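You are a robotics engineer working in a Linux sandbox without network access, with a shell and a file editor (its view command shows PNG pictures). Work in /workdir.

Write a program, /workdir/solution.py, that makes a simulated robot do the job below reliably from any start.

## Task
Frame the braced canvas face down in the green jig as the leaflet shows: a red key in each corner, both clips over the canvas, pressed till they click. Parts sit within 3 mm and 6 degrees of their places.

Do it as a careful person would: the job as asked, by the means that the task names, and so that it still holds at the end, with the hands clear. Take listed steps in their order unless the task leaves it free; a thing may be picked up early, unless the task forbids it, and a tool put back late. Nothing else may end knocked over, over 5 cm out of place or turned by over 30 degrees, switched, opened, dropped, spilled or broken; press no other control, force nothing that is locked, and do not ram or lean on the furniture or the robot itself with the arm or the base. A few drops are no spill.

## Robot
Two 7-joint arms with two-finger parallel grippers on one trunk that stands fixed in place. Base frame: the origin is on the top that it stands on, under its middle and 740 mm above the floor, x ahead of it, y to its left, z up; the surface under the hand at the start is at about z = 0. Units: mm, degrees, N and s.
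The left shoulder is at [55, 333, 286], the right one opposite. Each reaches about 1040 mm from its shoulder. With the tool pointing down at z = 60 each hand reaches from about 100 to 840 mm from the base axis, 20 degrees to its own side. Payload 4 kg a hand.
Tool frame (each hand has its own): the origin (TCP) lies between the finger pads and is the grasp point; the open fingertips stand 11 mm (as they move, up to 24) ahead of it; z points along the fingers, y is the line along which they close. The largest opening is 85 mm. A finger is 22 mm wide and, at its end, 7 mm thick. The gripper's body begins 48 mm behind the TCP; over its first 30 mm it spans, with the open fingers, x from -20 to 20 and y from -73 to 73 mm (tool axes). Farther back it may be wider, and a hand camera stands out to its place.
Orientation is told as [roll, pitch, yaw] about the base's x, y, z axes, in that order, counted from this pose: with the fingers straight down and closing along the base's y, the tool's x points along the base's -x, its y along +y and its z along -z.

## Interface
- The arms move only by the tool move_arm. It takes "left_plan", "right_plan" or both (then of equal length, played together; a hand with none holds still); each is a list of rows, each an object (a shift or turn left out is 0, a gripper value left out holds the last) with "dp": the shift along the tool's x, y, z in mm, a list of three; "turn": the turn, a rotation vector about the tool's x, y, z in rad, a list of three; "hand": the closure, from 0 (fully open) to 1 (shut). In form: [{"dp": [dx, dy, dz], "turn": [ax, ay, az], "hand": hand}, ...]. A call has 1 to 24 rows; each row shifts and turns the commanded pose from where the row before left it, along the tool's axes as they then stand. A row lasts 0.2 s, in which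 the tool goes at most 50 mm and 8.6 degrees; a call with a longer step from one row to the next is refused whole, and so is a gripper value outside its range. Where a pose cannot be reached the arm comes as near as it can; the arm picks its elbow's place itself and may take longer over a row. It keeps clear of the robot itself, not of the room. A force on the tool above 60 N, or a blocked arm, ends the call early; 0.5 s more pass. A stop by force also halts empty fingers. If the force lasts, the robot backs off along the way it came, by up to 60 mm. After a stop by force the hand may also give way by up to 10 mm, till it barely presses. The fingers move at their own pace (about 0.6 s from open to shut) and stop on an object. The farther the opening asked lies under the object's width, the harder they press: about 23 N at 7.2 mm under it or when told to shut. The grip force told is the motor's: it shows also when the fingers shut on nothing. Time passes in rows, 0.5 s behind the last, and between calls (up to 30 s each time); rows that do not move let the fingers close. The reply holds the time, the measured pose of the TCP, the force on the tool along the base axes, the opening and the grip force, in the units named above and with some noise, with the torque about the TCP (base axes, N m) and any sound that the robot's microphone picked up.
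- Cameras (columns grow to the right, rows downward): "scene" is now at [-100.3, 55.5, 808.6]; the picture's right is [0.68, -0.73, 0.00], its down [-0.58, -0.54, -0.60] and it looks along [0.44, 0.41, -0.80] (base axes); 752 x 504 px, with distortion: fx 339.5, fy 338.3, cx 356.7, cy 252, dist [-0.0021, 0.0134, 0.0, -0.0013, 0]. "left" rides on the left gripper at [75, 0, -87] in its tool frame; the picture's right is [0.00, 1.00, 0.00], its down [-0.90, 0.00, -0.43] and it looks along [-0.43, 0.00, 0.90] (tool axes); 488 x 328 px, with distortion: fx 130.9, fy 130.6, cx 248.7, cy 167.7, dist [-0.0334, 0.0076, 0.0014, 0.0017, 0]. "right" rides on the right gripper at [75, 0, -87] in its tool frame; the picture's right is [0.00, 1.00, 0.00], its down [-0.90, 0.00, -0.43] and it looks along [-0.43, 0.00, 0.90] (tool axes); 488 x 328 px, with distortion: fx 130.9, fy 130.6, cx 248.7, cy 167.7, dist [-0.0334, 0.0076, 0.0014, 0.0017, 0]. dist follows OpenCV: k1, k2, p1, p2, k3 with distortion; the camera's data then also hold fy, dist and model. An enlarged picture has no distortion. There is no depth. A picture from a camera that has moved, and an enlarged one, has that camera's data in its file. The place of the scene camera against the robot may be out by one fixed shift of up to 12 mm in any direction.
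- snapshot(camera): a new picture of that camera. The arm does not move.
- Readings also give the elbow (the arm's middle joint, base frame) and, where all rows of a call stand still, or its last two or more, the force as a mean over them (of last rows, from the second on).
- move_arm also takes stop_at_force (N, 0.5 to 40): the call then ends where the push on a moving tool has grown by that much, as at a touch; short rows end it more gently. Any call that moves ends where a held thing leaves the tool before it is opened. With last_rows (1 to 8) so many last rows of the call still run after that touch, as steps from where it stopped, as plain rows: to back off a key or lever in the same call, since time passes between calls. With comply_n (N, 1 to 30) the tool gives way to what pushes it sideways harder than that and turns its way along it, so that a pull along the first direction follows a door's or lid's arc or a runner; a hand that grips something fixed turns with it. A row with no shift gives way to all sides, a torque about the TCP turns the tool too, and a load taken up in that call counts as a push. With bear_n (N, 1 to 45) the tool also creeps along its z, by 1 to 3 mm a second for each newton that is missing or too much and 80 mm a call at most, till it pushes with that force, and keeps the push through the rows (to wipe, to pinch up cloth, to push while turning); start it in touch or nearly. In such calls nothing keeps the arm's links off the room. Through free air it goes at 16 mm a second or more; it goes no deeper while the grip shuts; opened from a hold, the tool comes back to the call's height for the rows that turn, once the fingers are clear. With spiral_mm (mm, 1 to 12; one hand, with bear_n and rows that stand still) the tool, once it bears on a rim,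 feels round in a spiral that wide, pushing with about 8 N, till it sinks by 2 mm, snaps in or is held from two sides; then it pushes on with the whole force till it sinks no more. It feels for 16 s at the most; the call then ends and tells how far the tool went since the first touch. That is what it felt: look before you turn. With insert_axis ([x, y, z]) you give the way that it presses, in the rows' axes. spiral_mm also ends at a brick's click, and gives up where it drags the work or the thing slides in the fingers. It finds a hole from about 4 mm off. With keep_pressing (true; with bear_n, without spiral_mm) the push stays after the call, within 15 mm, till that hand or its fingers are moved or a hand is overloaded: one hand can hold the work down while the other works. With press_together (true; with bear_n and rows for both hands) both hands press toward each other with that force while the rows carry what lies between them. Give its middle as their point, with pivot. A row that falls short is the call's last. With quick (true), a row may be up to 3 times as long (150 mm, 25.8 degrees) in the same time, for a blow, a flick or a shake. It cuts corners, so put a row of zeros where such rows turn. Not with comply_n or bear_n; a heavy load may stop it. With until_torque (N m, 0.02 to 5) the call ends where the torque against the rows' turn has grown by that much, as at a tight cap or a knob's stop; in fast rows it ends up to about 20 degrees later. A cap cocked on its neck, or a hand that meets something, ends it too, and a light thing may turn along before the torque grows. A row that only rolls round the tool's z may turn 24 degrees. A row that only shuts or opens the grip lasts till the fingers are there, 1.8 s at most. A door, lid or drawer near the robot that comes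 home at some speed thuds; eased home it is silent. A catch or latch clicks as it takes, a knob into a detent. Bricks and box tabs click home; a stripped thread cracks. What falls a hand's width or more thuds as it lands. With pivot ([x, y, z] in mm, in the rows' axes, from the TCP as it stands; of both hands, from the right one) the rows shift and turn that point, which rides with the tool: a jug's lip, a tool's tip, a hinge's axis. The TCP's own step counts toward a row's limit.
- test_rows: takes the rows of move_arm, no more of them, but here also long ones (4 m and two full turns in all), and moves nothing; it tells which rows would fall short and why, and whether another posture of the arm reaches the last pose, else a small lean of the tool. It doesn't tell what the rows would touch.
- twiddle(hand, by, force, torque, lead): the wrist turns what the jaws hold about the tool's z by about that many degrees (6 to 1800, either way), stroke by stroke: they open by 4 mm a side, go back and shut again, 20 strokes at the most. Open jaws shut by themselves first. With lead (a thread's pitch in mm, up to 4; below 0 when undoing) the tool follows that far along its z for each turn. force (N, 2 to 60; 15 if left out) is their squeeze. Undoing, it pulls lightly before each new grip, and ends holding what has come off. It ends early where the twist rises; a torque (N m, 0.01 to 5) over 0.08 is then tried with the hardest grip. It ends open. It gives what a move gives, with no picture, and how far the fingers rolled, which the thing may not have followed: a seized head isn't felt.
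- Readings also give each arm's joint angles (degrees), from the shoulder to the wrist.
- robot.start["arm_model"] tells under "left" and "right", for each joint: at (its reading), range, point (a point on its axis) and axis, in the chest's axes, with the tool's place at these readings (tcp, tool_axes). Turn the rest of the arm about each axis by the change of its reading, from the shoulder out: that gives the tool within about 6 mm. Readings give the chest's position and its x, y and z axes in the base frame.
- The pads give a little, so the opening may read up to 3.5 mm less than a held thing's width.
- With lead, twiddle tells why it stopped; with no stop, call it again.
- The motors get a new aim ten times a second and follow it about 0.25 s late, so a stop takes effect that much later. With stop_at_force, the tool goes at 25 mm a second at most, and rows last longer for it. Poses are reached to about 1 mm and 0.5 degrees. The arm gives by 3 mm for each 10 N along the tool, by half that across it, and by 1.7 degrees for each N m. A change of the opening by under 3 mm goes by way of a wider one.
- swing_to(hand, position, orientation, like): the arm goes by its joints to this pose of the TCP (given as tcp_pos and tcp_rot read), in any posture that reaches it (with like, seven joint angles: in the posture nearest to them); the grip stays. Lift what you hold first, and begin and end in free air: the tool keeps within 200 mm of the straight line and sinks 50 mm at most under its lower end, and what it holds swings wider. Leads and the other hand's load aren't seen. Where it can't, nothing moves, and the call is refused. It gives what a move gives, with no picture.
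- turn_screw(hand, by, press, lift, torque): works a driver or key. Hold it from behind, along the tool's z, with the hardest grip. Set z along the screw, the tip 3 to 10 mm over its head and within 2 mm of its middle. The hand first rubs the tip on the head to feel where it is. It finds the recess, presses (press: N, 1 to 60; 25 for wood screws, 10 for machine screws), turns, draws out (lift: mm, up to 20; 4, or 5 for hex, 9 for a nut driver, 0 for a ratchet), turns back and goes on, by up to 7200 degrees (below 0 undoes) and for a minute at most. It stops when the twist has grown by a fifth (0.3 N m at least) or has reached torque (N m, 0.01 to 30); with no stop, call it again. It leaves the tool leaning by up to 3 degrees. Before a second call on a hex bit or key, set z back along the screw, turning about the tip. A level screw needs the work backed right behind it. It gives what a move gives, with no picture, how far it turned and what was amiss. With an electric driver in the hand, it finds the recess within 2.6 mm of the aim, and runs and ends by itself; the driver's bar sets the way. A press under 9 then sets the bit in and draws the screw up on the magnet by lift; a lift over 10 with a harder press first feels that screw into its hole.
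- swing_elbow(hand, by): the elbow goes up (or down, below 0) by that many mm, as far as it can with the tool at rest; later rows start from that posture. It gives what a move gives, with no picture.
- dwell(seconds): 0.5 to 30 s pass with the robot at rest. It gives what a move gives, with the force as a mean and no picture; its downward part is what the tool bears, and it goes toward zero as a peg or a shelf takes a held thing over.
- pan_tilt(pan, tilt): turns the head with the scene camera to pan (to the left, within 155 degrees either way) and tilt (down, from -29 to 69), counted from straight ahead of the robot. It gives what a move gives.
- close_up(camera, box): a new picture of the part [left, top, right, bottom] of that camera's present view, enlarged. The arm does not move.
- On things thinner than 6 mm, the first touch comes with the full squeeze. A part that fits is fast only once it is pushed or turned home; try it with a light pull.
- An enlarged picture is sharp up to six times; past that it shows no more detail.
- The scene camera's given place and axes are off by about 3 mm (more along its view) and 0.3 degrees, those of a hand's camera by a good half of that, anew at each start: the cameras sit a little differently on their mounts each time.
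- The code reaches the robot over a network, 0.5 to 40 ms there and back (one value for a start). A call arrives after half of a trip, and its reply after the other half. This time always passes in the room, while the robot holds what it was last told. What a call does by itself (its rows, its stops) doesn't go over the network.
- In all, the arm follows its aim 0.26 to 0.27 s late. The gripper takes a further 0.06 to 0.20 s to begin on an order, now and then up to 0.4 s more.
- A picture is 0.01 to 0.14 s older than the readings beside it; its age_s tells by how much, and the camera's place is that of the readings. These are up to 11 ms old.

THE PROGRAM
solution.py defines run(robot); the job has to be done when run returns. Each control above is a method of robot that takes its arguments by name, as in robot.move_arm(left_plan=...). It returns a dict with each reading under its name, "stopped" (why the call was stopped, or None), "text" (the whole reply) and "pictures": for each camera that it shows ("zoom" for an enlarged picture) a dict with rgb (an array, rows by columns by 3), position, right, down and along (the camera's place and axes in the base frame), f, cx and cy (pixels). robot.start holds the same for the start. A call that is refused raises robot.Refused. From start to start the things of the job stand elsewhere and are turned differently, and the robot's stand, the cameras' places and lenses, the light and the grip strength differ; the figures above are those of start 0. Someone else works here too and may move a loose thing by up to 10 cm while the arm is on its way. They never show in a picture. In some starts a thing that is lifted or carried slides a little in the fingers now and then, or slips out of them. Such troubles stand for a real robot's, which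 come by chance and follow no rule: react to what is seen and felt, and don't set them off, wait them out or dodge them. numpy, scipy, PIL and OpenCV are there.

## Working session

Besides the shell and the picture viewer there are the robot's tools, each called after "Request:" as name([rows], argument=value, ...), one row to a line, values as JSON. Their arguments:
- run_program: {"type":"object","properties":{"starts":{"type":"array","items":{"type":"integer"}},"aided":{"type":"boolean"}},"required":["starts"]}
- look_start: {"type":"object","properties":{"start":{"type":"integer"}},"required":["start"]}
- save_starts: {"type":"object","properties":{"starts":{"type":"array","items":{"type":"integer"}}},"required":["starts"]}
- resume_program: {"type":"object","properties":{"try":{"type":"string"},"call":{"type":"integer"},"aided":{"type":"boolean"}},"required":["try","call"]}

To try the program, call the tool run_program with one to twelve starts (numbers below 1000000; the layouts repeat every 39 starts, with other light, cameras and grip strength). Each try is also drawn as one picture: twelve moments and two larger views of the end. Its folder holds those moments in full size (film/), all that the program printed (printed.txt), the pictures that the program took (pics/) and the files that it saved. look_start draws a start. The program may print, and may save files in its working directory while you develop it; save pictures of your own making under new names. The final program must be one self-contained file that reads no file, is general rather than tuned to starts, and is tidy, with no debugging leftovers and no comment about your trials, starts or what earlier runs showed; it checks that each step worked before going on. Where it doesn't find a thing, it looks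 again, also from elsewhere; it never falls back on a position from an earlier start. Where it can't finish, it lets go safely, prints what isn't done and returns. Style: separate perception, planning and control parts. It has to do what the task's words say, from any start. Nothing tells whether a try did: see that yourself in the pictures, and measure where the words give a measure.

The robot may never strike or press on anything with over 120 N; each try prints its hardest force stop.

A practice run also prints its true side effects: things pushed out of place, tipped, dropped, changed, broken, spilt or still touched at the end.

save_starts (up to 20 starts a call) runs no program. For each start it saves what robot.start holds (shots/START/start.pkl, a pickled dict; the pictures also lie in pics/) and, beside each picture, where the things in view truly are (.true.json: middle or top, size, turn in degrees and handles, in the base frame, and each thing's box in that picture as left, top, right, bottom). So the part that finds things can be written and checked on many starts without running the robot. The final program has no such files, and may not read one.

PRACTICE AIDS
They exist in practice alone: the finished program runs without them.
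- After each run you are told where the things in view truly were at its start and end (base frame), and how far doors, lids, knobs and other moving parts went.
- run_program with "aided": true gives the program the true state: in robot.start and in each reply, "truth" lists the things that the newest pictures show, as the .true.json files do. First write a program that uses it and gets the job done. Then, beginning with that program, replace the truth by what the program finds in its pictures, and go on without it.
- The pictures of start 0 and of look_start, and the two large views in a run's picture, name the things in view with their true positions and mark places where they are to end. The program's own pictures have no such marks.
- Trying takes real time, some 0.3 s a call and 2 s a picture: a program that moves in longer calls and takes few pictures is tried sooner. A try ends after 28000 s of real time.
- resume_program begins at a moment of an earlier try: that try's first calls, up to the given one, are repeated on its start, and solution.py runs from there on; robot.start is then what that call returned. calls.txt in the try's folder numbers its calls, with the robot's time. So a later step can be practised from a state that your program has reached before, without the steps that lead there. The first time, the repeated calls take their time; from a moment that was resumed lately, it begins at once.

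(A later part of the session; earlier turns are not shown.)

```bash
cd /workdir; cat src/35_world.py src/40_recognition.py src/50_kinematics.py
```

```text
# ======================================================================================
# Perception, part 3: what is known of the table
# ======================================================================================

TABLE_RIGHT = 680.0     # how far to the right of the jig its parts are sought
OWN_RIGHT = 440.0       # up to where nothing of other people's work lies
LOW_RIGHT = 610.0       # up to where nothing tall stands
WALL_DOUBT = 8.0
TOLERANCE = (2.6, 4 * DEG)      # how far from its place a part may sit
TABLE = Solid(prism(rectangle(-3000, 3000, -3000, 3000), -100, 0))


@dataclass(eq=False)
class Part:
    kind: str
    shape: Shape            # upright or toppled
    pose: np.ndarray
    place: int = None       # which of its kind's places it has been fitted to
    rough: bool = True      # not yet measured from near by
    wear: float = 0.0       # grows with each try at it, so that the others get their turn

    @property
    def toppled(self):
        return self.shape is not SHAPES[self.kind]

    @property
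    def astray(self):
        """Whether it is toppled or lies on something."""
        return self.toppled or self.pose[2, 3] > 1

    def solids(self):
        return self.shape.solids_at(self.pose)


class World:
    """The jig's frame has x to the right and y toward the leaflet; the walls are square to it."""

    def __init__(self):
        self.jig = self.leaflet = None
        self.left = self.front = self.back = None
        self.parts = []         # those that lie somewhere

    def loose(self, kind):
        return [part for part in self.parts if part.kind == kind and part.place is None]

    def fitted(self, *kinds):
        return [part for part in self.parts if part.kind in kinds and part.place is not None]

    def missing(self, kind):
        return len(PLACES[kind]) - len(self.loose(kind)) - len(self.fitted(kind))

    def open_places(self, kind):
        return sorted(set(range(len(PLACES[kind]))) - {part.place for part in self.fitted(kind)})

    def next_kind(self):
        return next(filter(self.open_places, PLACES), None)

    def nominal(self, kind, place):
        return self.jig @ PLACES[kind][place]

    def in_place(self, part, place):
        distance, angle = part.shape.gap_between(part.pose, self.nominal(part.kind, place))
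        return distance < TOLERANCE[0] and angle < TOLERANCE[1] and not part.toppled

    def has_twin(self, kind, pose):
        """Whether a part of the kind is known to lie there already."""
        return any(norm(part.pose[:2, 3] - pose[:2, 3]) < 14 for part in self.parts if part.kind == kind)

    def carriers(self, kind, place):
        """The mouldings that a part rests on in its place."""
        point = place_of(self.nominal(kind, place))
        mouldings = self.fitted("long moulding", "short moulding")
        return sorted(mouldings, key=lambda part: part.solids()[0].distance(point))[:CARRIERS.get(kind, 0)]

    def seat(self, kind, place):
        """A place, moved along with the mouldings that it is on."""
        pose = self.nominal(kind, place)
        moves = [inverse(pose) @ part.pose @ inverse(self.nominal(part.kind, part.place)) @ pose
                 for part in self.carriers(kind, place)] or [np.eye(4)]
        x, y, yaw = np.mean([(move[0, 3], move[1, 3], yaw_of(move)) for move in moves], 0)
        return pose @ flat(x, y, 0, yaw)

    def things(self, without=None, near=None, within=np.inf):
        """The solids of the jig and the parts; with `near`, of those about that point."""
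        bodies = [(JIG, self.jig)] + [(part.shape, part.pose) for part in self.parts if part is not without]
        solids = [solid for shape, pose in bodies for solid in shape.solids_at(pose)]
        return [solid for solid in solids if near is None or solid.distance(near) < within]

    def has_room(self, shape, pose):
        """Whether a part could lie at the pose, given where the other things are."""
        core = apply(pose, shape.skin * [0.7, 0.5, 0] + 3 * UP)
        return all(body.distance(core).min() > 0 for body in self.things() + self.leaflet_solids())

    def settled(self, shape, pose):
        """How a part comes to rest on the table and the things if it is let down over the pose."""
        level = levelled(pose, 0)
        points = shape.skin * np.r_[1 - 2.5 / np.abs(shape.skin[:, :2]).max(0), 1]
        lifts = np.max([solid.top(apply(level, points)) for solid in self.things()], 0) - points[:, 2]
        if lifts.max() < 0.1:
            return level
        # The lowest plane that lifts each point enough: its height, and its slopes split by their sign.
        terms = np.c_[np.ones(len(points)), points[:, :2], -points[:, :2]]
        plane = linprog([1] + [1.5] * 4, -terms, -lifts, bounds=[(0, None)] + [(0, 0.5)] * 4).x
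        along_x, along_y = np.arctan(plane[1:3] - plane[3:])
        return level @ rigid(plane[0] * UP, (along_y, -along_x, 0))

    def leaflet_solids(self):
        return [] if self.leaflet is None else STANDING_LEAFLET.solids_at(self.leaflet)

    def furniture(self):
        """The walls, the leaflet, and room on the right for other people's work and a leaflet leaning behind it."""
        def box(x0, x1, y0, y1, height, lean=0.0):
            foot, top = rectangle(x0, x1, y0, y1), rectangle(x0, x1, y0 + lean, y1)
            return Solid(np.vstack([at_height(foot, 0), at_height(top, height)])).moved(self.jig)
        far = 3000
        right = max([LOW_RIGHT] + [(inverse(self.jig) @ part.pose)[0, 3] + 110 for part in self.parts])
        return self.leaflet_solids() + [box(-far, self.left + WALL_DOUBT, -far, far, far),
                                        box(-far, far, self.back - WALL_DOUBT, far, far),
                                        box(right, far, self.front, self.back, 160),
                                        box(right + 30, far, 60, self.back, 280, LEAFLET[1])]

    def height(self):
        """How high the jig and the parts stand."""
        return max([FRAME_TOP] + [part.shape.corners_at(part.pose)[:, 2].max() for part in self.parts])

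    def table_points(self, spacing=16.0):
        x, y = np.meshgrid(np.arange(self.left + spacing, TABLE_RIGHT, spacing),
                           np.arange(self.front + spacing, self.back, spacing))
        return apply(self.jig, np.c_[x.ravel(), y.ravel(), np.zeros(x.size)])

    def thickest(self, points, radius):
        """Which of the points make up the largest crowd; those beside the jig count most."""
        weights = np.exp(-norm((apply(inverse(self.jig), points) - (-100, -40, 0)) / (620, 300, 1)) ** 4)
        crowd = cdist(points[::len(points) // 300 + 1], points) < radius
        return crowd[np.argmax(crowd @ weights)]

    def move_all(self, change):
        """Moves what was seen so far by a level change of pose."""
        self.jig, self.leaflet = change @ self.jig, change @ self.leaflet
        for part in self.parts:
            part.pose = change @ part.pose

    def chart_over(self, points, margin, cell):
        local = apply(inverse(self.jig), points)[:, :2]
        low = np.maximum(local.min(0) - margin, (self.left, self.front))
        return Chart(self.jig, low, np.minimum(local.max(0) + margin, (TABLE_RIGHT, self.back)), cell)


# ======================================================================================
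# Perception, part 4: finding the room and the parts in pictures
# ======================================================================================

GOOD_FIT = 0.5      # how well a thing's edges have to agree with the pictures
FAIR_FIT = 0.34     # and how well those of each of its details
LEDGES = (BOARD_TOP, BOARD_TOP + LIP_HEIGHT + CLOTH, BOARD_TOP + BLOCK_HEIGHT, FRAME_TOP)     # where a part may land

# The table's borders: direction from the jig, the stretch in which each is sought, and how far along it.
BORDERS = (("left", np.pi, 480, 800, (-350, 300)), ("back", np.pi / 2, 380, 600, (-580, 800)),
           ("front", -np.pi / 2, 200, 700, (-600, 600)))


def guess_jig(view):
    """What looks most like the jig in a wide view of the head camera, its y axis pointing away from the robot."""
    (_, pose), = Chart(np.eye(4), (-100, -700), (900, 900), 4).matches(JIG, [view], 1)
    return pose if pose[:3, 1] @ place_of(pose) > 0 else pose @ flat(0, 0, 0, np.pi)


def find_jig(guess, views):
    """The jig's pose; its height tells by how much that of the camera is out."""
    fit = locate(JIG, guess, views, 10, 4 * DEG, height=12) if views else None
    return fit.pose if fit and fit.score > GOOD_FIT else None


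def find_leaflet(jig, view):
    """The leaflet, which stands behind the jig."""
    fit = locate(STANDING_LEAFLET, jig @ flat(0, 190), [view], 160, 20 * DEG)
    return fit.pose if fit.score > GOOD_FIT and len(fit.points) > 40 else None


def find_border(jig, views, heading, nearest, farthest, along):
    """How far from the jig, in a direction, the table ends at a wall or an edge; None if that is not in sight."""
    chart = Chart(jig @ flat(0, 0, 0, heading - np.pi / 2), (along[0], nearest), (along[1], farthest), 4)
    edges = chart.edges(views, "any", 0, 1.0)
    seen = edges != 0
    strength = (-edges.real * seen).sum(1) / (seen.sum(1) + 20)
    return nearest + 4 * int(strength.argmax()) if strength.max() > 0.15 else None


def candidates(world, kind, views, points, fallen):
    """(shape, pose), the likeliest first, where the views suggest a part that is not known yet.

    A part that may have fallen is also sought toppled, and on top of the other things.
    """
    upright, found = SHAPES[kind], []
    cell, most, sag = (1.5, 40, 4) if upright.small else (3, 10, 14)
    layers = [(world.chart_over(points, upright.radius + 20, cell), 0.0)]
    if fallen:
        layers += [(world.chart_over(JIG.corners_at(world.jig), 2 * upright.radius, cell), z) for z in LEDGES]
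    for shape, (chart, z) in itertools.product(LIES[kind] if fallen else [upright], layers):
        for score, pose in chart.matches(shape, views, 8 if z else 40, z):
            rests = [pose] * (z == 0) + ([world.settled(shape, pose)] if fallen and score > 0.28 else [])
            found += [(score, shape, rest) for rest in rests
                      if score > 0.28 and abs(rest[2, 3] - z) < sag and (rest is pose or rest[2, 3] > 0)
                      and world.has_room(shape, rest) and not world.has_twin(kind, rest)]
    return [(shape, pose) for _, shape, pose in sorted(found, key=lambda option: -option[0])[:most]]


def fit_near(shape, pose, views, others, reach):
    """The best fit near a pose. A part that lies level keeps its height, whatever the camera's may be out by."""
    tilted = pose[2, 2] < np.cos(0.5 * DEG)
    fit = locate(shape, pose, views, reach, shape.period / 2 if shape.small else reach / shape.radius, others,
                 height=0 if shape.small else 2, tilt=0.06 * tilted)
    return fit if tilted else replace(fit, pose=levelled(fit.pose, pose[2, 3]))


def suggested(shape, pose, views, others):
    """The fit of a candidate, if the views make a closer look at it worth while."""
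    if shape.small:
        fit = refine(shape, pose, views, others, reach=4)
        return fit if fit.score > 0.3 and has_colour(fit, views) else None
    fit = fit_near(shape, pose, views, others, 16)
    return fit if fit.score > 0.45 and min(fit.detail_scores, default=1) > 0.25 else None


def is_sound(fit, whole=False):
    """Whether a fit bears out a part's details: nearly all of them, or else those that are in sight."""
    enough = len(fit.detail_scores) >= min(len(fit.shape.details), 3) if whole else len(fit.points) > 12
    return enough and fit.score > GOOD_FIT and min(fit.detail_scores, default=1) > FAIR_FIT


def recognise(shapes, pose, views, others=(), reach=8.0, whole=True):
    """The fit of a part near the pose, if the views show one. The first of the shapes is the likeliest."""
    fits = [fit_near(shape, pose, views, others, reach) for shape in shapes if views]
    fit = max(fits, key=lambda fit: fit.score + 0.03 * (fit.shape is shapes[0]), default=None)
    return fit if fit and is_sound(fit, whole) else None


def colour_at(points, views):
    colours = np.vstack([np.zeros((0, 3))] + [view.colours(points)[view.sees(points)] for view in views])
    return np.median(colours, 0) + 4 if len(colours) else None


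def has_colour(fit, views):
    """Whether a small part is of its colour, judged against what lies around it."""
    if fit.shape.cue == "any":
        return True
    body = colour_at(apply(fit.pose, prism(circle(2.5, corners=6), 1, 6)), views)
    ground = colour_at(apply(fit.pose, at_height(circle(fit.shape.radius + 12, corners=16), 0)), views)
    if body is None or ground is None:
        return False
    return is_red(body) if fit.shape.cue == "red" else body[0] < 1.25 * body[1] and body.sum() < 0.85 * ground.sum()


def is_red(colours):
    """Red, or pink with glare; not gold, brown or grey."""
    r, g, b = np.moveaxis(colours, -1, 0)
    return r - g > np.maximum(0.13 * r, 3 * (g - b))


def shows_key(seat, views):
    """Whether there is red in both pockets of a key's place, and none about them."""
    def red_share(outline):
        points = apply(seat, at_height(outline, KEY_HEIGHT))
        red = np.hstack([[]] + [is_red(view.colours(points)[view.sees(points)]) for view in views])
        return red.mean() if len(red) > len(points) / 3 else np.nan
    wings = [red_share(circle(2, x, corners=12)) for x in (-6, 6)]
    return all(share > 0.5 for share in wings) and red_share(circle(1) * (15, 10)) < 0.12


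def fit_in_hand(load, tool, views):
    """Where a held part is; it may have slid down between the pads."""
    shape, pose = load.part.shape, tool @ load.in_tool
    twists = in_axes(tool, ALL_MOVES)
    slack = (0.7, 0.4, 1.0, 0.01, 0.01, 0.3 if shape is SHAPES["clip"] else 0.01)
    fits = [refine(shape, shifted(pose, -slide * UP), views, (), twists, slack, reach=9) for slide in (0, 5, 8, 11)]
    return max(fits, key=lambda fit: fit.score + 0.07 * (fit is fits[0]))


# ======================================================================================
# Planning, part 1: the arms' kinematics and bodies
# ======================================================================================

TOOL_DOWN = np.diag([-1.0, 1.0, -1.0, 1.0])     # fingers straight down, closing along y
TURN_WEIGHT = 300.0                             # mm that count as much as one radian

# Balls that cover an arm: the joint whose frame carries it (7 is the tool), its place, its radius.
ARM_BALLS = np.array(
    [(1, 0, y, z, 50) for y, z in ((-40, 0), (40, 0), (-28, 70), (28, 70))] + [(1, 0, 0, 140, 56)]
    + [(2, 0, 0, z, 52) for z in (0, 70)] + [(2, 0, y, 140, 48) for y in (-22, 22)]
    + [(3, 0, y, 0, 50) for y in (-32, 32)]
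    + [(3, 0, 0, 70, 58), (3, 0, 0, 140, 46), (4, 0, 0, 0, 42), (4, 0, 0, 55, 46)]
    + [(5, 0, y, 0, 42) for y in (-22, 22)] + [(5, 0, 0, 55, 48), (6, 0, 0, 0, 42)]
    + [(7, 0, 0, -160, 46), (7, 55, 0, -155, 36), (7, 0, 0, -110, 46), (7, 72, 0, -100, 32)]
    + [(7, 0, y, -62, 36) for y in (-38, 0, 38)], float)
SHOULDER, ELBOW, FOREARM, HAND, PALM = 2, 9, 11, 19, 23     # where these end or begin among the balls
CAMERA_MOUNT = camera_pose({"position": (75, 0, -87), "right": (0, 1, 0),
                            "down": (-0.9024, 0, -0.431), "along": (-0.431, 0, 0.9024)})

# What carries the head: a drum, a plate and a pole; and all that with the head itself.
STAND = Balls.joined([Balls.along((0, 0, 10), (0, 0, 50), 54), Balls.along((18, 0, 95), (-110, 0, 95), 42),
                      Balls.along((0, 0, 100), (-130, 0, 660), 24)])
MAST = Balls.joined([STAND, Balls([(-145, 0, 780)], 110)])


def tool_pose(position, roll_pitch_yaw):
    """The pose that a reading of the robot tells."""
    return rigid(position, Rotation.from_euler("xyz", roll_pitch_yaw, degrees=True).as_rotvec()) @ TOOL_DOWN


def roll_pitch_yaw(pose):
    return Rotation.from_matrix((pose @ TOOL_DOWN)[:3, :3]).as_euler("xyz", degrees=True).tolist()


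def spins(axis, angles):
    """A stack of rotations about y (axis 1) or z (axis 2)."""
    i, j = (2, 0) if axis == 1 else (0, 1)
    turns = np.zeros((len(angles), 3, 3))
    turns[:, axis, axis] = 1
    turns[:, i, i] = turns[:, j, j] = np.cos(angles)
    turns[:, j, i] = np.sin(angles)
    turns[:, i, j] = -turns[:, j, i]
    return turns


class Chain:
    """One arm. With all joints at zero it stands upright, its axes along z and y in turn."""

    def __init__(self, model, chest):
        pose, points, axes = rigid(chest), [], []
        for axis, point, reading in zip(unit(np.array(model["axis"])), np.array(model["point"]), model["at"]):
            points.append(apply(pose, point))
            axes.append(pose[:3, :3] @ axis)
            pose = pose @ rigid(point, -reading * DEG * axis) @ rigid(-point)
        self.points = np.vstack(points + [apply(pose, model["tcp"])])
        self.signs = np.round(np.sum(axes, 1))
        self.tool_axes = np.round(pose[:3, :3] @ np.transpose(model["tool_axes"]))
        self.low, self.high = np.transpose(model["range"]) * DEG
        self.shoulder = np.r_[self.points[0, :2], self.points[1, 2]]
        self.upper, self.fore, self.hand = np.diff(self.points[[1, 3, 5, 7], 2])

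    def frames(self, postures):
        """The poses of the seven joints and of the tool, for each posture."""
        postures = np.atleast_2d(postures) * self.signs
        frames = np.tile(np.eye(4), (len(postures), 8, 1, 1))
        turn, place = np.eye(3), self.points[0]
        for j in range(7):
            turn = turn @ spins(2 - j % 2, postures[:, j])
            frames[:, j, :3, :3], frames[:, j, :3, 3] = turn, place
            place = place + turn @ (self.points[j + 1] - self.points[j])
        frames[:, 7, :3, :3], frames[:, 7, :3, 3] = turn @ self.tool_axes, place
        return frames

    def tools(self, postures):
        return self.frames(postures)[:, 7]

    def settle(self, postures, poses, rounds=4):
        """The nearest postures that give the tool poses, and how far each one misses."""
        for last in range(rounds, -1, -1):
            frames = self.frames(postures)
            tools = frames[:, 7]
            turn = Rotation.from_matrix(poses[..., :3, :3] @ tools[:, :3, :3].transpose(0, 2, 1))
            miss = np.c_[poses[..., :3, 3] - tools[:, :3, 3], TURN_WEIGHT * turn.as_rotvec()]
            if not last:
                return postures, norm(miss)
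            axes = np.stack([frames[:, j, :3, 2 - j % 2] * self.signs[j] for j in range(7)], 1)
            levers = tools[:, None, :3, 3] - frames[:, :7, :3, 3]
            rates = np.concatenate([np.cross(axes, levers), TURN_WEIGHT * axes], 2)
            gain = np.linalg.solve(rates.transpose(0, 2, 1) @ rates + 4 * np.eye(6), miss[..., None])
            postures = postures + (rates @ gain)[..., 0].clip(-0.4, 0.4)

    def within_range(self, postures, margin=2 * DEG):
        return np.all((postures > self.low + margin) & (postures < self.high - margin), -1)

    def postures(self, pose, rolls=np.arange(-75, 76, 15) * DEG):
        """Postures that give the tool pose, for several rolls of the upper arm."""
        wrist = place_of(pose) - self.hand * pose[:3, 2] - self.shoulder
        cosine = (wrist @ wrist - self.upper ** 2 - self.fore ** 2) / (2 * self.upper * self.fore)
        if not np.cos(self.high[3]) < cosine < 0.995:
            return np.zeros((0, 7))
        out = self.fore * np.sqrt(1 - cosine ** 2)
        rolls = rolls[np.abs(out * np.sin(rolls)) < 0.95 * norm(wrist[:2])]
        aside = out * np.sin(rolls)
        ahead = np.sqrt(wrist[:2] @ wrist[:2] - aside ** 2)
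        arm = [np.arctan2(wrist[1], wrist[0]) - np.arctan2(aside, ahead),
               np.arctan2(ahead, wrist[2]) - np.arctan2(out * np.cos(rolls), self.upper + self.fore * cosine),
               rolls, np.full(len(rolls), np.arccos(cosine))]
        forearm = spins(2, arm[0]) @ spins(1, arm[1]) @ spins(2, arm[2]) @ spins(1, arm[3])
        rest = forearm.transpose(0, 2, 1) @ pose[:3, :3] @ self.tool_axes.T
        guesses = np.column_stack(arm + [np.arctan2(rest[:, 1, 2], rest[:, 0, 2]), np.arccos(rest[:, 2, 2].clip(-1, 1)),
                                         np.arctan2(rest[:, 2, 1], -rest[:, 2, 0])])
        postures, miss = self.settle(guesses * self.signs, pose, 3)
        postures = wrap(postures)
        return postures[(miss < 1) & self.within_range(postures)]

    def balls(self, postures, in_tool=np.zeros((0, 4))):
        """Centres (posture, ball, 3) and radii of the arm's balls and of further ones that the tool carries."""
        table = np.vstack([ARM_BALLS, np.c_[np.full(len(in_tool), 7), in_tool]])
        frames = self.frames(postures)[:, table[:, 0].astype(int)]
        return np.einsum("nbij,bj->nbi", frames[..., :3, :3], table[:, 1:4]) + frames[..., :3, 3], table[:, 4]

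    def column(self):
        """The part of the arm that stays in place."""
        return Balls.along(self.shoulder * [1, 1, 0], self.shoulder - [0, 0, 40], 50)

    def body(self, posture, opening=FULL_OPENING, with_hand=True):
        centres, radii = self.balls(posture, finger_balls(opening))
        end = None if with_hand else HAND
        return Balls.joined([Balls(centres[0, :end], radii[:end]), self.column()])


def finger_balls(opening):
    inner = opening / 2
    return np.array([(0, s * y, z, radius) for s in (-1, 1) for y, z, radius in
                     ((inner + 12, -25, 25), (inner + 6, fingertip(opening) - 13, 14))])
```

```bash
cd /workdir; cat src/60_planning.py
```

```text
# ======================================================================================
# Planning, part 2: free postures, and routes between them
# ======================================================================================

HOVER = 75.0            # how high over the table a part's underside is carried
LOOSE_HEIGHT = MOULDING_HEIGHT + PIN_HEIGHT
LINK_SLACK, HAND_SLACK = 20.0, 6.0
SIGHT_LINE = unit(np.array([0, -0.2, 1]))      # in a hand camera's axes: clear of the fingers


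@dataclass
class Load:
    """A part in the fingers."""
    part: Part
    grasp: "Grasp"
    in_tool: np.ndarray     # the part's pose in the tool frame, as last measured
    goal: "Goal"
    tries: int = 2          # how often it may still be offered to a place before it has to be taken anew


class Space:
    """The room that one arm has, with its fingers at an opening and with what they hold."""

    def __init__(self, world, chain, other_arm, opening=50.0, load=None):
        self.chain, self.load = chain, load
        self.furniture = world.furniture()
        self.bodies = Balls.joined([MAST, other_arm])
        self.floor = world.height() + 8
        self.jig = Solid(prism(rectangle(*np.outer(BOARD_HALF, (-1, 1)).ravel()), 0, self.floor)).moved(world.jig)
        self.in_tool = finger_balls(opening)
        if load:
            points = np.vstack([solid.points(30) for solid in load.part.shape.solids_at(load.in_tool)])
            self.in_tool = np.vstack([self.in_tool, np.c_[points, np.zeros(len(points))]])

    def clearance(self, postures, at_work=False):
        """How much room each posture has to spare; at work, the fingers may go in among the things."""
        centres, radii = self.chain.balls(postures, self.in_tool)
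        room = self.bodies.distance(centres)
        room[:, FOREARM:] = np.minimum(room[:, FOREARM:], self.chain.column().distance(centres[:, FOREARM:]))
        if at_work:
            room = np.min([room, centres[..., 2] - LOOSE_HEIGHT, self.jig.distance(centres)], 0)
            room[:, PALM:] = np.inf
        else:
            room = np.minimum(room, centres[..., 2] - self.floor)
        room = np.min([room] + [body.distance(centres) for body in self.furniture], 0)
        upper_arm = norm(centres[:, HAND:, None] - centres[:, None, :ELBOW]) - radii[:ELBOW]
        room[:, HAND:] = np.minimum(room[:, HAND:], upper_arm.min(2))
        slack = np.where(np.arange(len(radii)) < HAND, LINK_SLACK, HAND_SLACK)
        return (room - radii - slack)[:, SHOULDER:].min(1)

    def strain(self, postures, room):
        """A cost for being cramped, near a joint's limit or stretched out."""
        to_limit = np.minimum(postures - self.chain.low, self.chain.high - postures).min(1)
        return (np.maximum(1 - room / 25, 0) + np.maximum(1 - to_limit / (10 * DEG), 0)
                + 2 * np.maximum(1 - postures[:, 3] / (35 * DEG), 0) + 0.4 * np.abs(postures[:, [2, 4]]).max(1))

    def stances(self, pose, lift=0.0):
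        """Free postures `lift` above a tool pose, from which the tool can go straight down to it; their costs."""
        above = self.chain.postures(shifted(pose, lift * UP)) if pose[2, 2] < -0.4 else np.zeros((0, 7))
        if not len(above):
            return above, np.zeros(0)
        down, miss = self.chain.settle(above, pose)
        room = np.minimum(self.clearance(above, True), self.clearance(down, True))
        good = (room > 0) & (miss < 1) & self.chain.within_range(down, 3 * DEG)
        return above[good], np.maximum(self.strain(above, room), self.strain(down, room))[good]

    def upright(self, tools):
        """Where the top of the load, or the back of the empty hand, points."""
        return tools[:, :3, :3] @ (self.load.in_tool[:3, 2] if self.load else -UP)

    def passable(self, start, end, gently):
        """Whether the joints can go evenly from one posture to the other; gently is level and low."""
        path = np.linspace(start, end, int(np.abs(end - start).max() / (2.5 * DEG)) + 3)
        tools = self.chain.tools(path)
        places = tools[:, :3, 3]
        chord = places[-1] - places[0]
        share = ((places - places[0]) @ chord / max(chord @ chord, 1)).clip(0, 1)
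        heights, lean = places[:, 2], np.arccos(self.upright(tools)[:, 2].clip(-1, 1))
        if norm(places - places[0] - share[:, None] * chord).max() > 160 or heights.min() < min(heights[[0, -1]]) - 35:
            return False
        if gently and (heights.max() > max(heights[[0, -1]]) + 30 or lean.max() > max(lean[[0, -1]]) + 12 * DEG):
            return False
        room = self.clearance(path)
        leaving = [room[i] + 0.15 * norm(places - places[i]) for i in (0, -1)]
        return np.all(room > np.minimum(np.min(leaving, 0), 0) - 3)

    def waypoints(self, start, end, count, gently, random):
        """Free postures scattered about the way between two others, many of them upright."""
        share, spread = random.uniform(0.05, 0.95, (count, 1)), random.uniform(0, 0.8, (count, 1)) ** 2
        scattered = start + share * (end - start) + spread * random.normal(size=(count, 7))
        tools = self.chain.tools(scattered)
        up = self.upright(tools)
        righting = unit(np.cross(up, UP)) * np.arccos(up[:, 2:].clip(-1, 1))
        tools[:, :3, :3] = Rotation.from_rotvec(righting).as_matrix() @ tools[:, :3, :3]
        heights = self.chain.tools(np.array([start, end]))[:, 2, 3]
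        tools[:, 2, 3] = np.interp(share[:, 0], (0, 1), heights) + (20 if gently else 350) * random.uniform(size=count) ** 3
        postures, miss = self.chain.settle(scattered, tools, 6)
        postures = np.vstack([postures[miss < 30], scattered[:0 if gently else count // 2]])
        return postures[self.chain.within_range(postures, 4 * DEG) & (self.clearance(postures) > 0)]

    def route(self, start, end, random, detour=False):
        """The postures to swing through, the last of them `end`; None if there is no way."""
        for gently, count in ((bool(self.load), 120), (bool(self.load), 300), (False, 300)):
            if not detour and self.passable(start, end, gently):
                return [end]
            nodes = np.vstack([start, end, self.waypoints(start, end, count, gently, random)])
            lengths, free = cdist(nodes, nodes, "chebyshev") + 0.1 * cdist(nodes, nodes) + 0.3, set()
            lengths[0, 1] = lengths[1, 0] = np.inf
            for _ in range(500):
                _, onward = dijkstra(lengths, indices=1, return_predecessors=True)
                if onward[0] < 0:
                    break
                way = [0]
                while way[-1] != 1:
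                    way.append(onward[way[-1]])
                for leg in set(zip(way, way[1:])) - free:
                    if self.passable(*nodes[list(leg)], gently):
                        free.add(leg)
                    else:
                        lengths[leg] = lengths[leg[::-1]] = np.inf
                if free.issuperset(zip(way, way[1:])):
                    return list(nodes[way[1:]])
        return None


def travel(starts, ends):
    """The cost of going from each of some postures to each of some others."""
    return 0.4 * cdist(np.atleast_2d(starts), np.atleast_2d(ends), "chebyshev")


def resting_posture(world, chain, other_chain):
    """Upright, with the hand high up and turned away from the other arm as far as the walls allow."""
    outward = -np.sign(chain.shoulder[1])
    postures = np.array([(outward * swing, -8, 0, 62, 0, 100, 0) for swing in (40, 25, 10, -5, -20, -35, -50)]) * DEG
    room = Space(world, chain, other_chain.column()).clearance(postures)
    return postures[np.argmax(np.minimum(room, 30))]


# ======================================================================================
# Planning, part 3: grasps, transfers and places to look from
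# ======================================================================================

@dataclass
class Grip:
    """How a shape is taken."""
    lows: tuple         # heights of the fingertips over the part's underside, the best first
    top: float          # up to where the pads touch it
    ways: list          # (turn of the hand against the part in degrees, width between the pads, cost)
    offsets: list       # (along the pads, cost)


def either_way(*offsets):
    return [(0, 0)] + [(sign * offset, cost) for offset, cost in offsets for sign in (-1, 1)]


def across(width, cost=0.0):
    return [(yaw, width, cost) for yaw in (0, 180)]


def lengthwise(width, cost=0.0):
    return [(yaw, width, cost) for yaw in (-90, 90)]


MOULDING_GRIP = Grip((9.5, BOARD_TOP + 3), MOULDING_HEIGHT, across(MOULDING_WIDTH), either_way((22, 0.8), (44, 2.3)))
KNOB = 2 * CLIP_RADIUS
TO_CAMERA = [(-4, 0), (2, 1)]       # offsets that keep the pads off the table when a part is turned up
GRIPS = {
    SHAPES["long moulding"]: MOULDING_GRIP,
    SHAPES["short moulding"]: MOULDING_GRIP,
    SHAPES["canvas"]: Grip((5.0,), CANVAS_HEIGHT, lengthwise(BRACE_WIDTH), either_way((15, 0.5))),
    SHAPES["key"]: Grip((4.8, 10), KEY_HEIGHT, lengthwise(2 * KEY[0]) + across(2 * KEY[1], 2.5), either_way((6, 4))),
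    KEY_ON_SIDE: Grip((3.0,), 2 * KEY[1], across(2 * KEY[0]) + lengthwise(KEY_HEIGHT, 1), TO_CAMERA),
    KEY_ON_END: Grip((3.0,), 2 * KEY[0], across(2 * KEY[1]) + lengthwise(KEY_HEIGHT, 1), TO_CAMERA),
    SHAPES["clip"]: Grip((5.5,), CLIP_HEIGHT, [(yaw - 90, KNOB, abs(yaw) / 120) for yaw in range(-150, 181, 30)],
                         either_way((6, 4))),
    CLIP_ON_TOP: Grip((3.0,), CLIP_HEIGHT, across(KNOB), TO_CAMERA),
    **{shape: Grip((3.0,), KNOB, across(KNOB), either_way((8.5, 0), (11, 1))) for shape in CLIPS_ON_SIDE}}
LEANS = (0, 12, -12, 24, -24, 36, -36, 48, 60)      # above 0 the camera is on the upper side
RIGHTING = 72 * DEG     # how far a toppled part is turned; it falls the rest of the way
FINGER_MARGIN = 2.5
RELEASE_PLAY = 8.0      # how much wider than the part the fingers open to let go of it


@dataclass(eq=False)
class Grasp:
    tool: np.ndarray    # the tool's pose in the part's frame
    width: float        # of the part between the pads; 0 if the closed fingers only press on it
    opening: float      # on the way down
    cost: float


@dataclass(eq=False)
class Goal:
    pose: np.ndarray
    place: int = None   # None for a free spot on the table


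@dataclass
class Transfer:
    cost: float
    side: str
    part: Part
    grasp: Grasp
    posture: np.ndarray     # hovering over the part
    goal: Goal


def pads_over(turned, opening, low, top):
    """The tool pose whose pads reach down to `low`, with what they cover below `top` about the z axis."""
    x, z = np.meshgrid(np.linspace(-PAD_HALF_WIDTH, PAD_HALF_WIDTH, 23), fingertip(opening) - np.arange(PAD_LENGTH))
    pad = apply(turned, np.c_[x.ravel(), np.zeros(x.size), z.ravel()])
    rise = low - pad[:, 2].min()
    x, y, _ = pad[pad[:, 2] + rise <= top].mean(0)
    return shifted(turned, (-x, -y, rise))


def leaning(yaw, lean):
    """The hand, turned about the vertical and leaning about its closing line, in degrees."""
    return flat(0, 0, 0, yaw * DEG) @ TOOL_DOWN @ rigid(turn=(0, lean * DEG, 0))


@lru_cache(maxsize=None)
def grasps(shape):
    """All grasps of a shape, the best first."""
    grip, found = GRIPS[shape], []
    for (yaw, width, way_cost), (offset, offset_cost), low, lean in itertools.product(
            grip.ways, grip.offsets, grip.lows, LEANS):
        tool = shifted(pads_over(leaning(yaw, lean), width, low, grip.top), offset * flat(0, 0, 0, yaw * DEG)[:3, 0])
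        cost = way_cost + offset_cost + (abs(lean) / 15) ** 1.5 + (low - grip.lows[0]) / 2
        found += [Grasp(tool, width, width + 18, cost), Grasp(tool, width, width + 9, cost + 0.5)]
    return sorted(found, key=lambda grasp: grasp.cost)


@lru_cache(maxsize=None)
def touches(shape):
    """Ways to set the closed fingers on top of a shape, a little above it; beside the pin, if it has one."""
    height = GRIPS[shape].top + FINGER_MARGIN + 0.5
    spots = (-25, 25) if shape is SHAPES["long moulding"] else (0,)
    found = [Grasp(shifted(pads_over(leaning(yaw, lean), 0, height, height + 0.5), (x, 0, 0)), 0, 0, abs(lean) / 12)
             for x, yaw, lean in itertools.product(spots, range(0, 360, 30), LEANS)]
    return sorted(found, key=lambda grasp: grasp.cost)


@lru_cache(maxsize=None)
def gripper_skin(opening):
    return np.vstack([solid.points(5) for solid in gripper_solids(opening)])


def finger_room(tool, opening, bodies, height=40.0):
    """The least distance from the gripper, up to a height over the TCP, to the bodies."""
    points = apply(tool, gripper_skin(opening))
    points = points[points[:, 2] < tool[2, 3] + height]
    return min([body.distance(points).min(initial=np.inf) for body in bodies], default=np.inf)


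def held_pose(part, grasp, tool):
    """A part's pose in the tool frame once the pads have squared it up and centred it."""
    x, _, z = apply(inverse(tool), place_of(part.pose))
    pose = inverse(grasp.tool)
    pose[[0, 2], 3] = x, z
    return pose


def lift_from(pose):
    return max(HOVER - pose[2, 3], 45.0)


class Planner:
    """Chooses what an arm is to do. While one arm works, the other is at rest."""

    def __init__(self, world, chains):
        self.world, self.chains = world, chains
        self.random = np.random.default_rng(0)

    def other_chain(self, side):
        return next(chain for name, chain in self.chains.items() if name != side)

    def rest(self, side):
        return resting_posture(self.world, self.chains[side], self.other_chain(side))

    def space(self, side):
        other = self.other_chain(side)
        return Space(self.world, self.chains[side], other.body(resting_posture(self.world, other, self.chains[side])))

    def targets(self, part):
        """Where a part is wanted: in an open place or, if it is toppled, turned up just over the table."""
        turns = part.shape.like_turns
        if not part.toppled:
            return [Goal(self.world.seat(part.kind, place) @ turn, place)
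                    for place in self.world.open_places(part.kind) for turn in turns]
        tilt = rigid(turn=(0, -RIGHTING, 0))
        tilt = shifted(tilt, (14 - part.shape.corners_at(tilt)[:, 2].min()) * UP)
        spots = np.unique(self.free_spots(part, 45)[:, :2, 3], axis=0)
        costs = [np.abs(norm(spots - chain.shoulder[:2]) - 560) + 0.3 * norm(spots - self.world.jig[:2, 3])
                 for chain in self.chains.values()]
        return [Goal(flat(*spots[i], 0, yaw * DEG) @ tilt @ turn)
                for cost in costs for i in np.argsort(cost)[:6:5] for yaw in range(0, 360, 45) for turn in turns]

    def fingers_fit(self, part, pose, tool, opening):
        """Whether the open fingers would have room around the part, if it lay at the pose."""
        point = place_of(pose @ tool)
        bodies = self.world.things(part, point, 110) + part.shape.solids_at(pose) + [TABLE]
        fixtures = [body for body in self.fixtures() if body.distance(point) < 130]
        return (finger_room(pose @ tool, opening, bodies) > FINGER_MARGIN
                and finger_room(pose @ tool, opening, fixtures, np.inf) > FINGER_MARGIN)

    def stances(self, space, part, pose, tool, opening):
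        postures, costs = space.stances(pose @ tool, lift_from(pose))
        fit = len(postures) and self.fingers_fit(part, pose, tool, opening)
        return (postures, costs) if fit else (postures[:0], costs[:0])

    def deliveries(self, space, part, grasp, goals):
        """(goal, postures over it, their costs) for the goals that a part can be brought to in a grasp."""
        options = []
        for goal in goals:
            sinks = POCKET_DEPTH * (part.kind == "key" and goal.place is not None)      # further than the fingers go
            options.append((goal, *self.stances(space, part, shifted(goal.pose, sinks * UP), grasp.tool,
                                                grasp.width + RELEASE_PLAY)))
        return [option for option in options if len(option[1])]

    def direct(self, parts, goals, starts, choices, limit=np.inf):
        """The cheapest way to take one of the parts to one of the goals, in one of the grasps to choose from.

        `starts` holds, for each arm that may do it, its posture and the cost of calling on it.
        """
        best, spaces = None, {side: self.space(side) for side in starts}
        for grasp, side in itertools.product(choices, starts) if goals else ():
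            if grasp.cost > min(limit, best.grasp.cost + 1.2 if best else np.inf):
                break
            posture, first_cost = starts[side]
            picks = [(part, *self.stances(spaces[side], part, part.pose, grasp.tool, grasp.opening)) for part in parts]
            picks = [pick for pick in picks if len(pick[1])]
            puts = self.deliveries(spaces[side], picks[0][0], grasp, goals) if picks else []
            for (part, hovers, costs), (goal, overs, put_costs) in itertools.product(picks, puts):
                totals = (first_cost + grasp.cost + part.wear + costs + travel(posture, hovers)[0]
                          + (travel(hovers, overs) + put_costs).min(1))
                if best is None or totals.min() < best.cost:
                    best = Transfer(totals.min(), side, part, grasp, hovers[totals.argmin()], goal)
        return best

    def room_for(self, part, poses, outline):
        """For each of some poses of a part at one height, the room between an outline of it and all else."""
        world = self.world
        outlines = (outline * [1, 1, 0] + 3 * UP) @ poses[:, :3, :3].transpose(0, 2, 1) + poses[:, None, :3, 3]
        things = [solid for solid in world.things(part) if solid.corners[:, 2].max() > poses[0, 2, 3] + 1]
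        room = [body.distance(outlines) for body in things + world.furniture() + self.fixtures()]
        return np.min(room + [apply(inverse(world.jig), outlines)[..., 1] - world.front - 20], 0).min(1)

    def free_spots(self, part, room=12):
        """Poses on the table with room around them for the part and the fingers."""
        world = self.world
        spots = itertools.product(np.arange(world.left + 100, OWN_RIGHT - part.shape.radius, 40),
                                  np.arange(world.front + 80, world.back - 100, 40),
                                  np.arange(0, part.shape.period, np.pi / 4))
        poses = np.array([world.jig @ flat(x, y, 0, yaw) for x, y, yaw in spots])
        fingers = at_height(circle(grasps(part.shape)[0].opening / 2 + 12, corners=8), 0)
        outline = np.vstack([solid.points(25) for solid in part.shape.solids] + [fingers])
        return poses[self.room_for(part, poses, outline) > room]

    def drag_goals(self, part):
        """Spots that a part can be drawn to without touching anything, and at which it can be taken."""
        spaces = [self.space(side) for side in self.chains]
        for reach in (15, 30, 55, 90)[0 if part.shape.small else 1:]:
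            found = []
            for shift in at_height(circle(reach, corners=16), 0):
                way = np.array([shifted(part.pose, share * shift) for share in np.linspace(0, 1, 7)])
                room = self.room_for(part, way, part.shape.skin)
                if room.min() > min(room[0], 4) - 0.5 and room[-1] > reach / 4 and any(
                        len(self.stances(space, part, way[-1], grasp.tool, grasp.opening + 5)[0])
                        for grasp in grasps(part.shape)[:40] for space in spaces):
                    found.append((room[-1], Goal(way[-1])))
            if found:
                return [goal for _, goal in sorted(found, key=lambda option: -option[0])[:2]]
        return []

    def finishers(self, part, targets, count=4):
        """The best (grasp, side) in which a part can be brought to one of its targets."""
        spaces = {side: self.space(side) for side in self.chains}
        return list(itertools.islice(((grasp, side) for grasp, side in itertools.product(grasps(part.shape), spaces)
                                      if self.deliveries(spaces[side], part, grasp, targets)), count))

    def staging_goals(self, part, first, finishers, count=8):
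        """Free spots in reach of the first arm at which the part can be taken in a finishing grasp."""
        spaces = {side: self.space(side) for side in self.chains}

        def awkwardness(pose):
            sides = {first, finishers[0][1]}
            return (max(abs(norm(pose[:2, 3] - self.chains[side].shoulder[:2]) - 460) for side in sides)
                    + 0.15 * norm(place_of(pose) - place_of(self.world.jig)))
        spots = sorted(self.free_spots(part), key=awkwardness)[:200]
        good = (Goal(pose) for pose in spots if any(
            len(self.stances(spaces[side], part, pose, grasp.tool, grasp.opening)[0]) for grasp, side in finishers))
        return list(itertools.islice(good, count))

    def transfer(self, parts, starts):
        """What to do next with one of some like parts: take it to a target or to a handier spot, or draw it free."""
        def cheapest(options):
            return min(filter(None, options), key=lambda option: option.cost, default=None)

        targets, choices = self.targets(parts[0]), grasps(parts[0].shape)
        finishers = self.finishers(parts[0], targets)
        if not finishers:
            return None
        return (self.direct(parts, targets, starts, choices, max(4.0, finishers[-1][0].cost + 0.1))
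                or cheapest(self.direct([part], self.staging_goals(part, side, finishers), {side: start}, choices)
                            for part, (side, start) in itertools.product(parts, starts.items()))
                or self.direct(parts, targets, starts, choices)
                or cheapest(self.direct([part], self.drag_goals(part), starts, touches(part.shape)) for part in parts))

    def goals_for(self, side, load):
        """Lists of goals for a held part, the most wanted first."""
        part = load.part
        targets = self.targets(part)
        if load.goal:
            yield [goal for goal in [load.goal] if load.tries or goal.place is None]
            yield targets if load.tries else []
        finishers = self.finishers(part, targets)
        yield self.staging_goals(part, side, finishers, 20) if finishers else []
        yield [Goal(pose) for pose in self.random.permutation(self.free_spots(part))[:150]]

    def delivery(self, side, load, posture):
        """Where to bring a held part, and the posture over that goal; None if there is nowhere."""
        for goals in self.goals_for(side, load):
            options = [(cost, goal, over)
                       for goal, overs, costs in self.deliveries(self.space(side), load.part, load.grasp, goals)
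                       for over, cost in zip(overs, costs + travel(posture, overs)[0])]
            if options:
                return min(options, key=lambda option: option[0])[1:]
        return None

    def fixtures(self):
        return self.world.leaflet_solids() + [STAND] + [chain.column() for chain in self.chains.values()]

    def lookouts(self, side, points, distance, posture):
        """(cost, posture, yaw) from which a hand's camera looks at the points, the cheapest first."""
        space, points, found = self.space(side), np.atleast_2d(points), []
        for yaw, lean in itertools.product(range(-180, 180, 30), (0, 20, -20, -35)):
            tool = leaning(yaw, lean)
            tool = shifted(tool, points.mean(0) - apply(tool @ CAMERA_MOUNT, distance * SIGHT_LINE))
            postures, costs = space.stances(tool)
            free = space.clearance(postures) > 0 if len(postures) else []
            if any(free):
                costs = costs[free] + travel(posture, postures[free])[0]
                best, eye = postures[free][costs.argmin()], place_of(tool @ CAMERA_MOUNT)
                bodies = self.fixtures() + [space.bodies, space.chain.body(best, with_hand=False)]
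                hidden = np.any([body.hides(points + 5 * UP, eye) for body in bodies], 0).mean()
                found += [(costs.min() + abs(lean) / 30 + 8 * hidden, best, yaw * DEG)] if hidden < 0.8 else []
        return sorted(found, key=lambda lookout: lookout[0])
```

```bash
cd /workdir; cat src/70_control.py src/75_eyes.py
```

```text
# ======================================================================================
# Control, part 1: the arms
# ======================================================================================

ROWS_PER_CALL = 24
ROW_TURN = 7 * DEG


class Blocked(Trouble):
    """The arm met something that it should not have."""


class NoWay(Trouble):
    """There is no way to a posture, or the robot would not go it."""


class Rig:
    """The robot, with its latest readings."""

    def __init__(self, robot):
        self.robot = robot
        self.reading = robot.start
        self.arms = [Arm(self, side) for side in ("left", "right")]

    def call(self, control, **arguments):
        try:
            reply = getattr(self.robot, control)(**arguments)
        except self.robot.Refused as refusal:
            raise NoWay(f"{control} was refused: {refusal}") from None
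        if "left_tcp_pos" in reply:
            self.reading = reply
        return reply

    def arm(self, side):
        return next(arm for arm in self.arms if arm.side == side)

    def other(self, arm):
        return self.arms[arm is self.arms[0]]


class Arm:
    """Moves one arm, and keeps track of the pose that it was last told to hold."""

    def __init__(self, rig, side):
        self.rig, self.side = rig, side
        self.chain = Chain(rig.reading["arm_model"][side], rig.reading["chest position"])
        self.aim = self.pose
        self.load = None
        self.heard_click = False

    def read(self, name):
        return self.rig.reading[f"{self.side}_{name}"]

    @property
    def pose(self):
        return tool_pose(self.read("tcp_pos"), self.read("tcp_rot"))

    @property
    def posture(self):
        return np.array(self.read("joint angles")) * DEG

    @property
    def opening(self):
        return float(np.clip(self.read("grip_width"), 0, FULL_OPENING))

    def body(self, with_hand=True):
        return self.chain.body(self.posture, self.opening, with_hand)

    def holds(self):
        return self.opening > 5

    def tool_for(self, pose):
        """The tool pose that gives the held part this pose."""
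        return pose @ inverse(self.load.in_tool)

    def swing(self, posture, pose=None):
        """Goes by the joints, which also ends more exactly than rows do."""
        pose = self.chain.tools(posture)[0] if pose is None else pose
        reply = self.rig.call("swing_to", hand=self.side, position=place_of(pose).tolist(),
                              orientation=roll_pitch_yaw(pose), like=(posture / DEG).tolist())
        self.aim = self.pose if reply["stopped"] else pose
        if reply["stopped"]:
            raise Blocked(reply["stopped"])

    def follow(self, route):
        for posture in route:
            self.swing(posture)

    def trim(self, pose):
        """Goes the last few millimetres to a pose as exactly as the arm can."""
        for _ in range(2):
            self.swing(self.chain.settle(self.posture[None], pose)[0][0], pose)
            distance, angle = gap_between(self.pose, pose)
            if distance < 0.6 and angle < 0.3 * DEG:
                break

    def play(self, rows, **options):
        reply = self.rig.call("move_arm", **{f"{self.side}_plan": rows}, **options)
        self.heard_click |= bool(re.search(r"heard:.*(snap|click)", reply["text"]))
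        return reply["stopped"]

    def line(self, pose, step=20.0, touch=None, rest=1, **options):
        """Goes straight to the pose, or till it pushes with `touch` newtons; tells whether it touched."""
        start, change = self.aim, inverse(self.aim) @ pose
        shift, turn = place_of(change), turn_of(change)
        count = int(np.ceil(max(norm(shift) / step, norm(turn) / ROW_TURN, 1)))
        rows = [{"dp": (shift @ rigid(turn=turn * i / count)[:3, :3] / count).tolist(), "turn": (turn / count).tolist()}
                for i in range(count)] + [{}] * rest
        options.update({"stop_at_force": touch} if touch else {})
        for first in range(0, len(rows), ROWS_PER_CALL):
            stopped = self.play(rows[first:first + ROWS_PER_CALL], **options)
            if stopped and "as much as was asked" in stopped:
                share = apply(inverse(start), place_of(self.pose)) @ shift / max(shift @ shift, 1e-6)
                self.aim = start @ rigid(share * shift, np.clip(share, 0, 1) * turn)
                return True
            if stopped:
                self.aim = self.pose
                raise Blocked(stopped)
        self.aim = pose
        return False

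    def spiral(self, force, width):
        """Bears straight down and feels round in a spiral till the tool sinks."""
        stopped = self.play([{}], bear_n=force, spiral_mm=width, insert_axis=(-UP @ self.aim[:3, :3]).tolist())
        self.aim = self.pose
        if stopped and not self.holds():
            raise Blocked(stopped)

    def rise(self, by, step=15.0):
        self.line(shifted(self.aim, by * UP), step)

    def open_to(self, width):
        if abs(self.opening - width) > 1.5:
            self.play([{"hand": float(np.clip(1 - width / FULL_OPENING, 0, 1))}])

    def grip(self):
        self.play([{"hand": 1.0}, {}])
        return self.opening


# ======================================================================================
# Control, part 2: the cameras
# ======================================================================================

SCAN_DETAIL = 1.0       # pixels per mm when searching


class Camera:
    """Takes enlarged pictures, which have no distortion."""

    fewest = 1      # how many points of the table a picture has to be of use for

    def __init__(self, rig, world, name):
        self.rig, self.world, self.name = rig, world, name
        self.lens = rig.robot.start["pictures"][name]
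        self.size = np.array(np.shape(self.lens["rgb"])[1::-1])
        self.correction = np.eye(4)

    def outlook(self):
        """What the camera would show now, without taking a picture."""
        return View(self.lens, self.pose(), self.robot_in_view() + self.world.leaflet_solids())

    def zoom(self, centre=(0, 0), times=1.0):
        half = (self.size - 0.02) / (2 * np.clip(times, 1, 6))
        centre = np.clip(centre, half + 0.005, self.size - half - 0.005)
        reply = self.rig.call("close_up", camera=self.name, box=np.r_[centre - half, centre + half].tolist())
        picture = reply["pictures"]["zoom"]
        self.note(camera_pose(picture))
        return View(picture, self.pose(), self.outlook().occluders)

    def look(self, spots):
        """Pictures, as large as can be, of those of the round spots (point, radius) that are in sight."""
        outlook, views = self.outlook(), []
        for point, radius in spots:
            ring = at_height(circle(radius, corners=12), 0)
            core = point + np.vstack([0.6 * ring, 0.2 * ring])
            if outlook.sees(core, 3).mean() > 0.15 and not any(view.contains(view.project(core)).all() for view in views):
                pixels = outlook.project(point + ring)
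                views.append(self.zoom((pixels.min(0) + pixels.max(0)) / 2, (self.size / np.ptp(pixels, axis=0)).min()))
        return views

    def look_at(self, shape, pose, margin=0.0, middle=False):
        spots = shape.details + [((0, 0, 20), 45)] * (middle and not shape.small)
        return self.look([(apply(pose, point), radius + margin) for point, radius in spots])

    def scan(self, points):
        """Pictures that cover those of the points which the camera sees well, and which points these are."""
        outlook, views = self.outlook(), []
        pixels, times = outlook.project(points), SCAN_DETAIL / outlook.pixels_per_mm(points)
        seen = outlook.sees(points, 4) & (times < 6) & (unit(outlook.eye - points)[:, 2] > 0.5)
        pending = np.flatnonzero(seen)
        while len(pending):
            reach = 0.46 * self.size / np.maximum(times[pending], 1)[:, None]
            first = pixels[pending[np.argmax(norm(pixels[pending] - pixels[pending].mean(0)))]]
            centres = np.all(np.abs(pixels[pending] - first) <= reach, 1)
            inside = np.all(np.abs(pixels[pending[centres], None] - pixels[pending]) <= reach[centres, None], 2)
            best = inside.sum(1).argmax()
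            if inside[best].sum() >= self.fewest:
                views.append(self.zoom(pixels[pending[centres][best]], times[pending[centres][best]]))
            else:
                seen[pending[inside[best]]] = False
            pending = pending[~inside[best]]
        return views, seen


class HeadCamera(Camera):
    PAN_AXIS = np.array([-160.0, 0.0])
    fewest = 6

    def __init__(self, rig, world):
        super().__init__(rig, world, "scene")
        self.told = camera_pose(self.lens)

    def pose(self):
        return self.correction @ self.told

    def note(self, told):
        self.told = told

    def robot_in_view(self):
        return [Balls.joined([arm.body() for arm in self.rig.arms] + [STAND])]

    def turn(self, pan, tilt):
        """Turns the head, and gives its whole view from there."""
        self.rig.call("pan_tilt", pan=float(np.clip(pan, -150, 150)), tilt=float(np.clip(tilt, 20, 68.5)))
        return self.zoom()

    def face(self, point):
        x, y = point[:2] - self.PAN_AXIS
        return self.turn(np.arctan2(y, x) / DEG, np.arctan2(self.told[2, 3] - point[2], np.hypot(x, y) - 70) / DEG)


class HandCamera(Camera):
    def __init__(self, rig, world, arm):
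        super().__init__(rig, world, arm.side)
        self.arm = arm
        self.offsets = []               # of the place that pictures tell from the one the readings give
        self.told = None
        self.calibrated = False

    def pose(self):
        if self.told and self.told[0] is self.rig.reading:
            return shifted(self.told[1], -np.median(self.offsets, 0)) @ self.correction
        return self.arm.pose @ CAMERA_MOUNT @ self.correction

    def note(self, told):
        if not self.told or self.told[0] is not self.rig.reading:
            self.offsets.append(place_of(told) - place_of(self.arm.pose @ CAMERA_MOUNT))
        self.told = self.rig.reading, told

    def robot_in_view(self):
        solids = [solid.grown(1.0).moved(self.arm.pose) for solid in gripper_solids(round(self.arm.opening))]
        return solids + [Balls.joined([self.arm.body(False), self.rig.other(self.arm).body(), MAST])]
```

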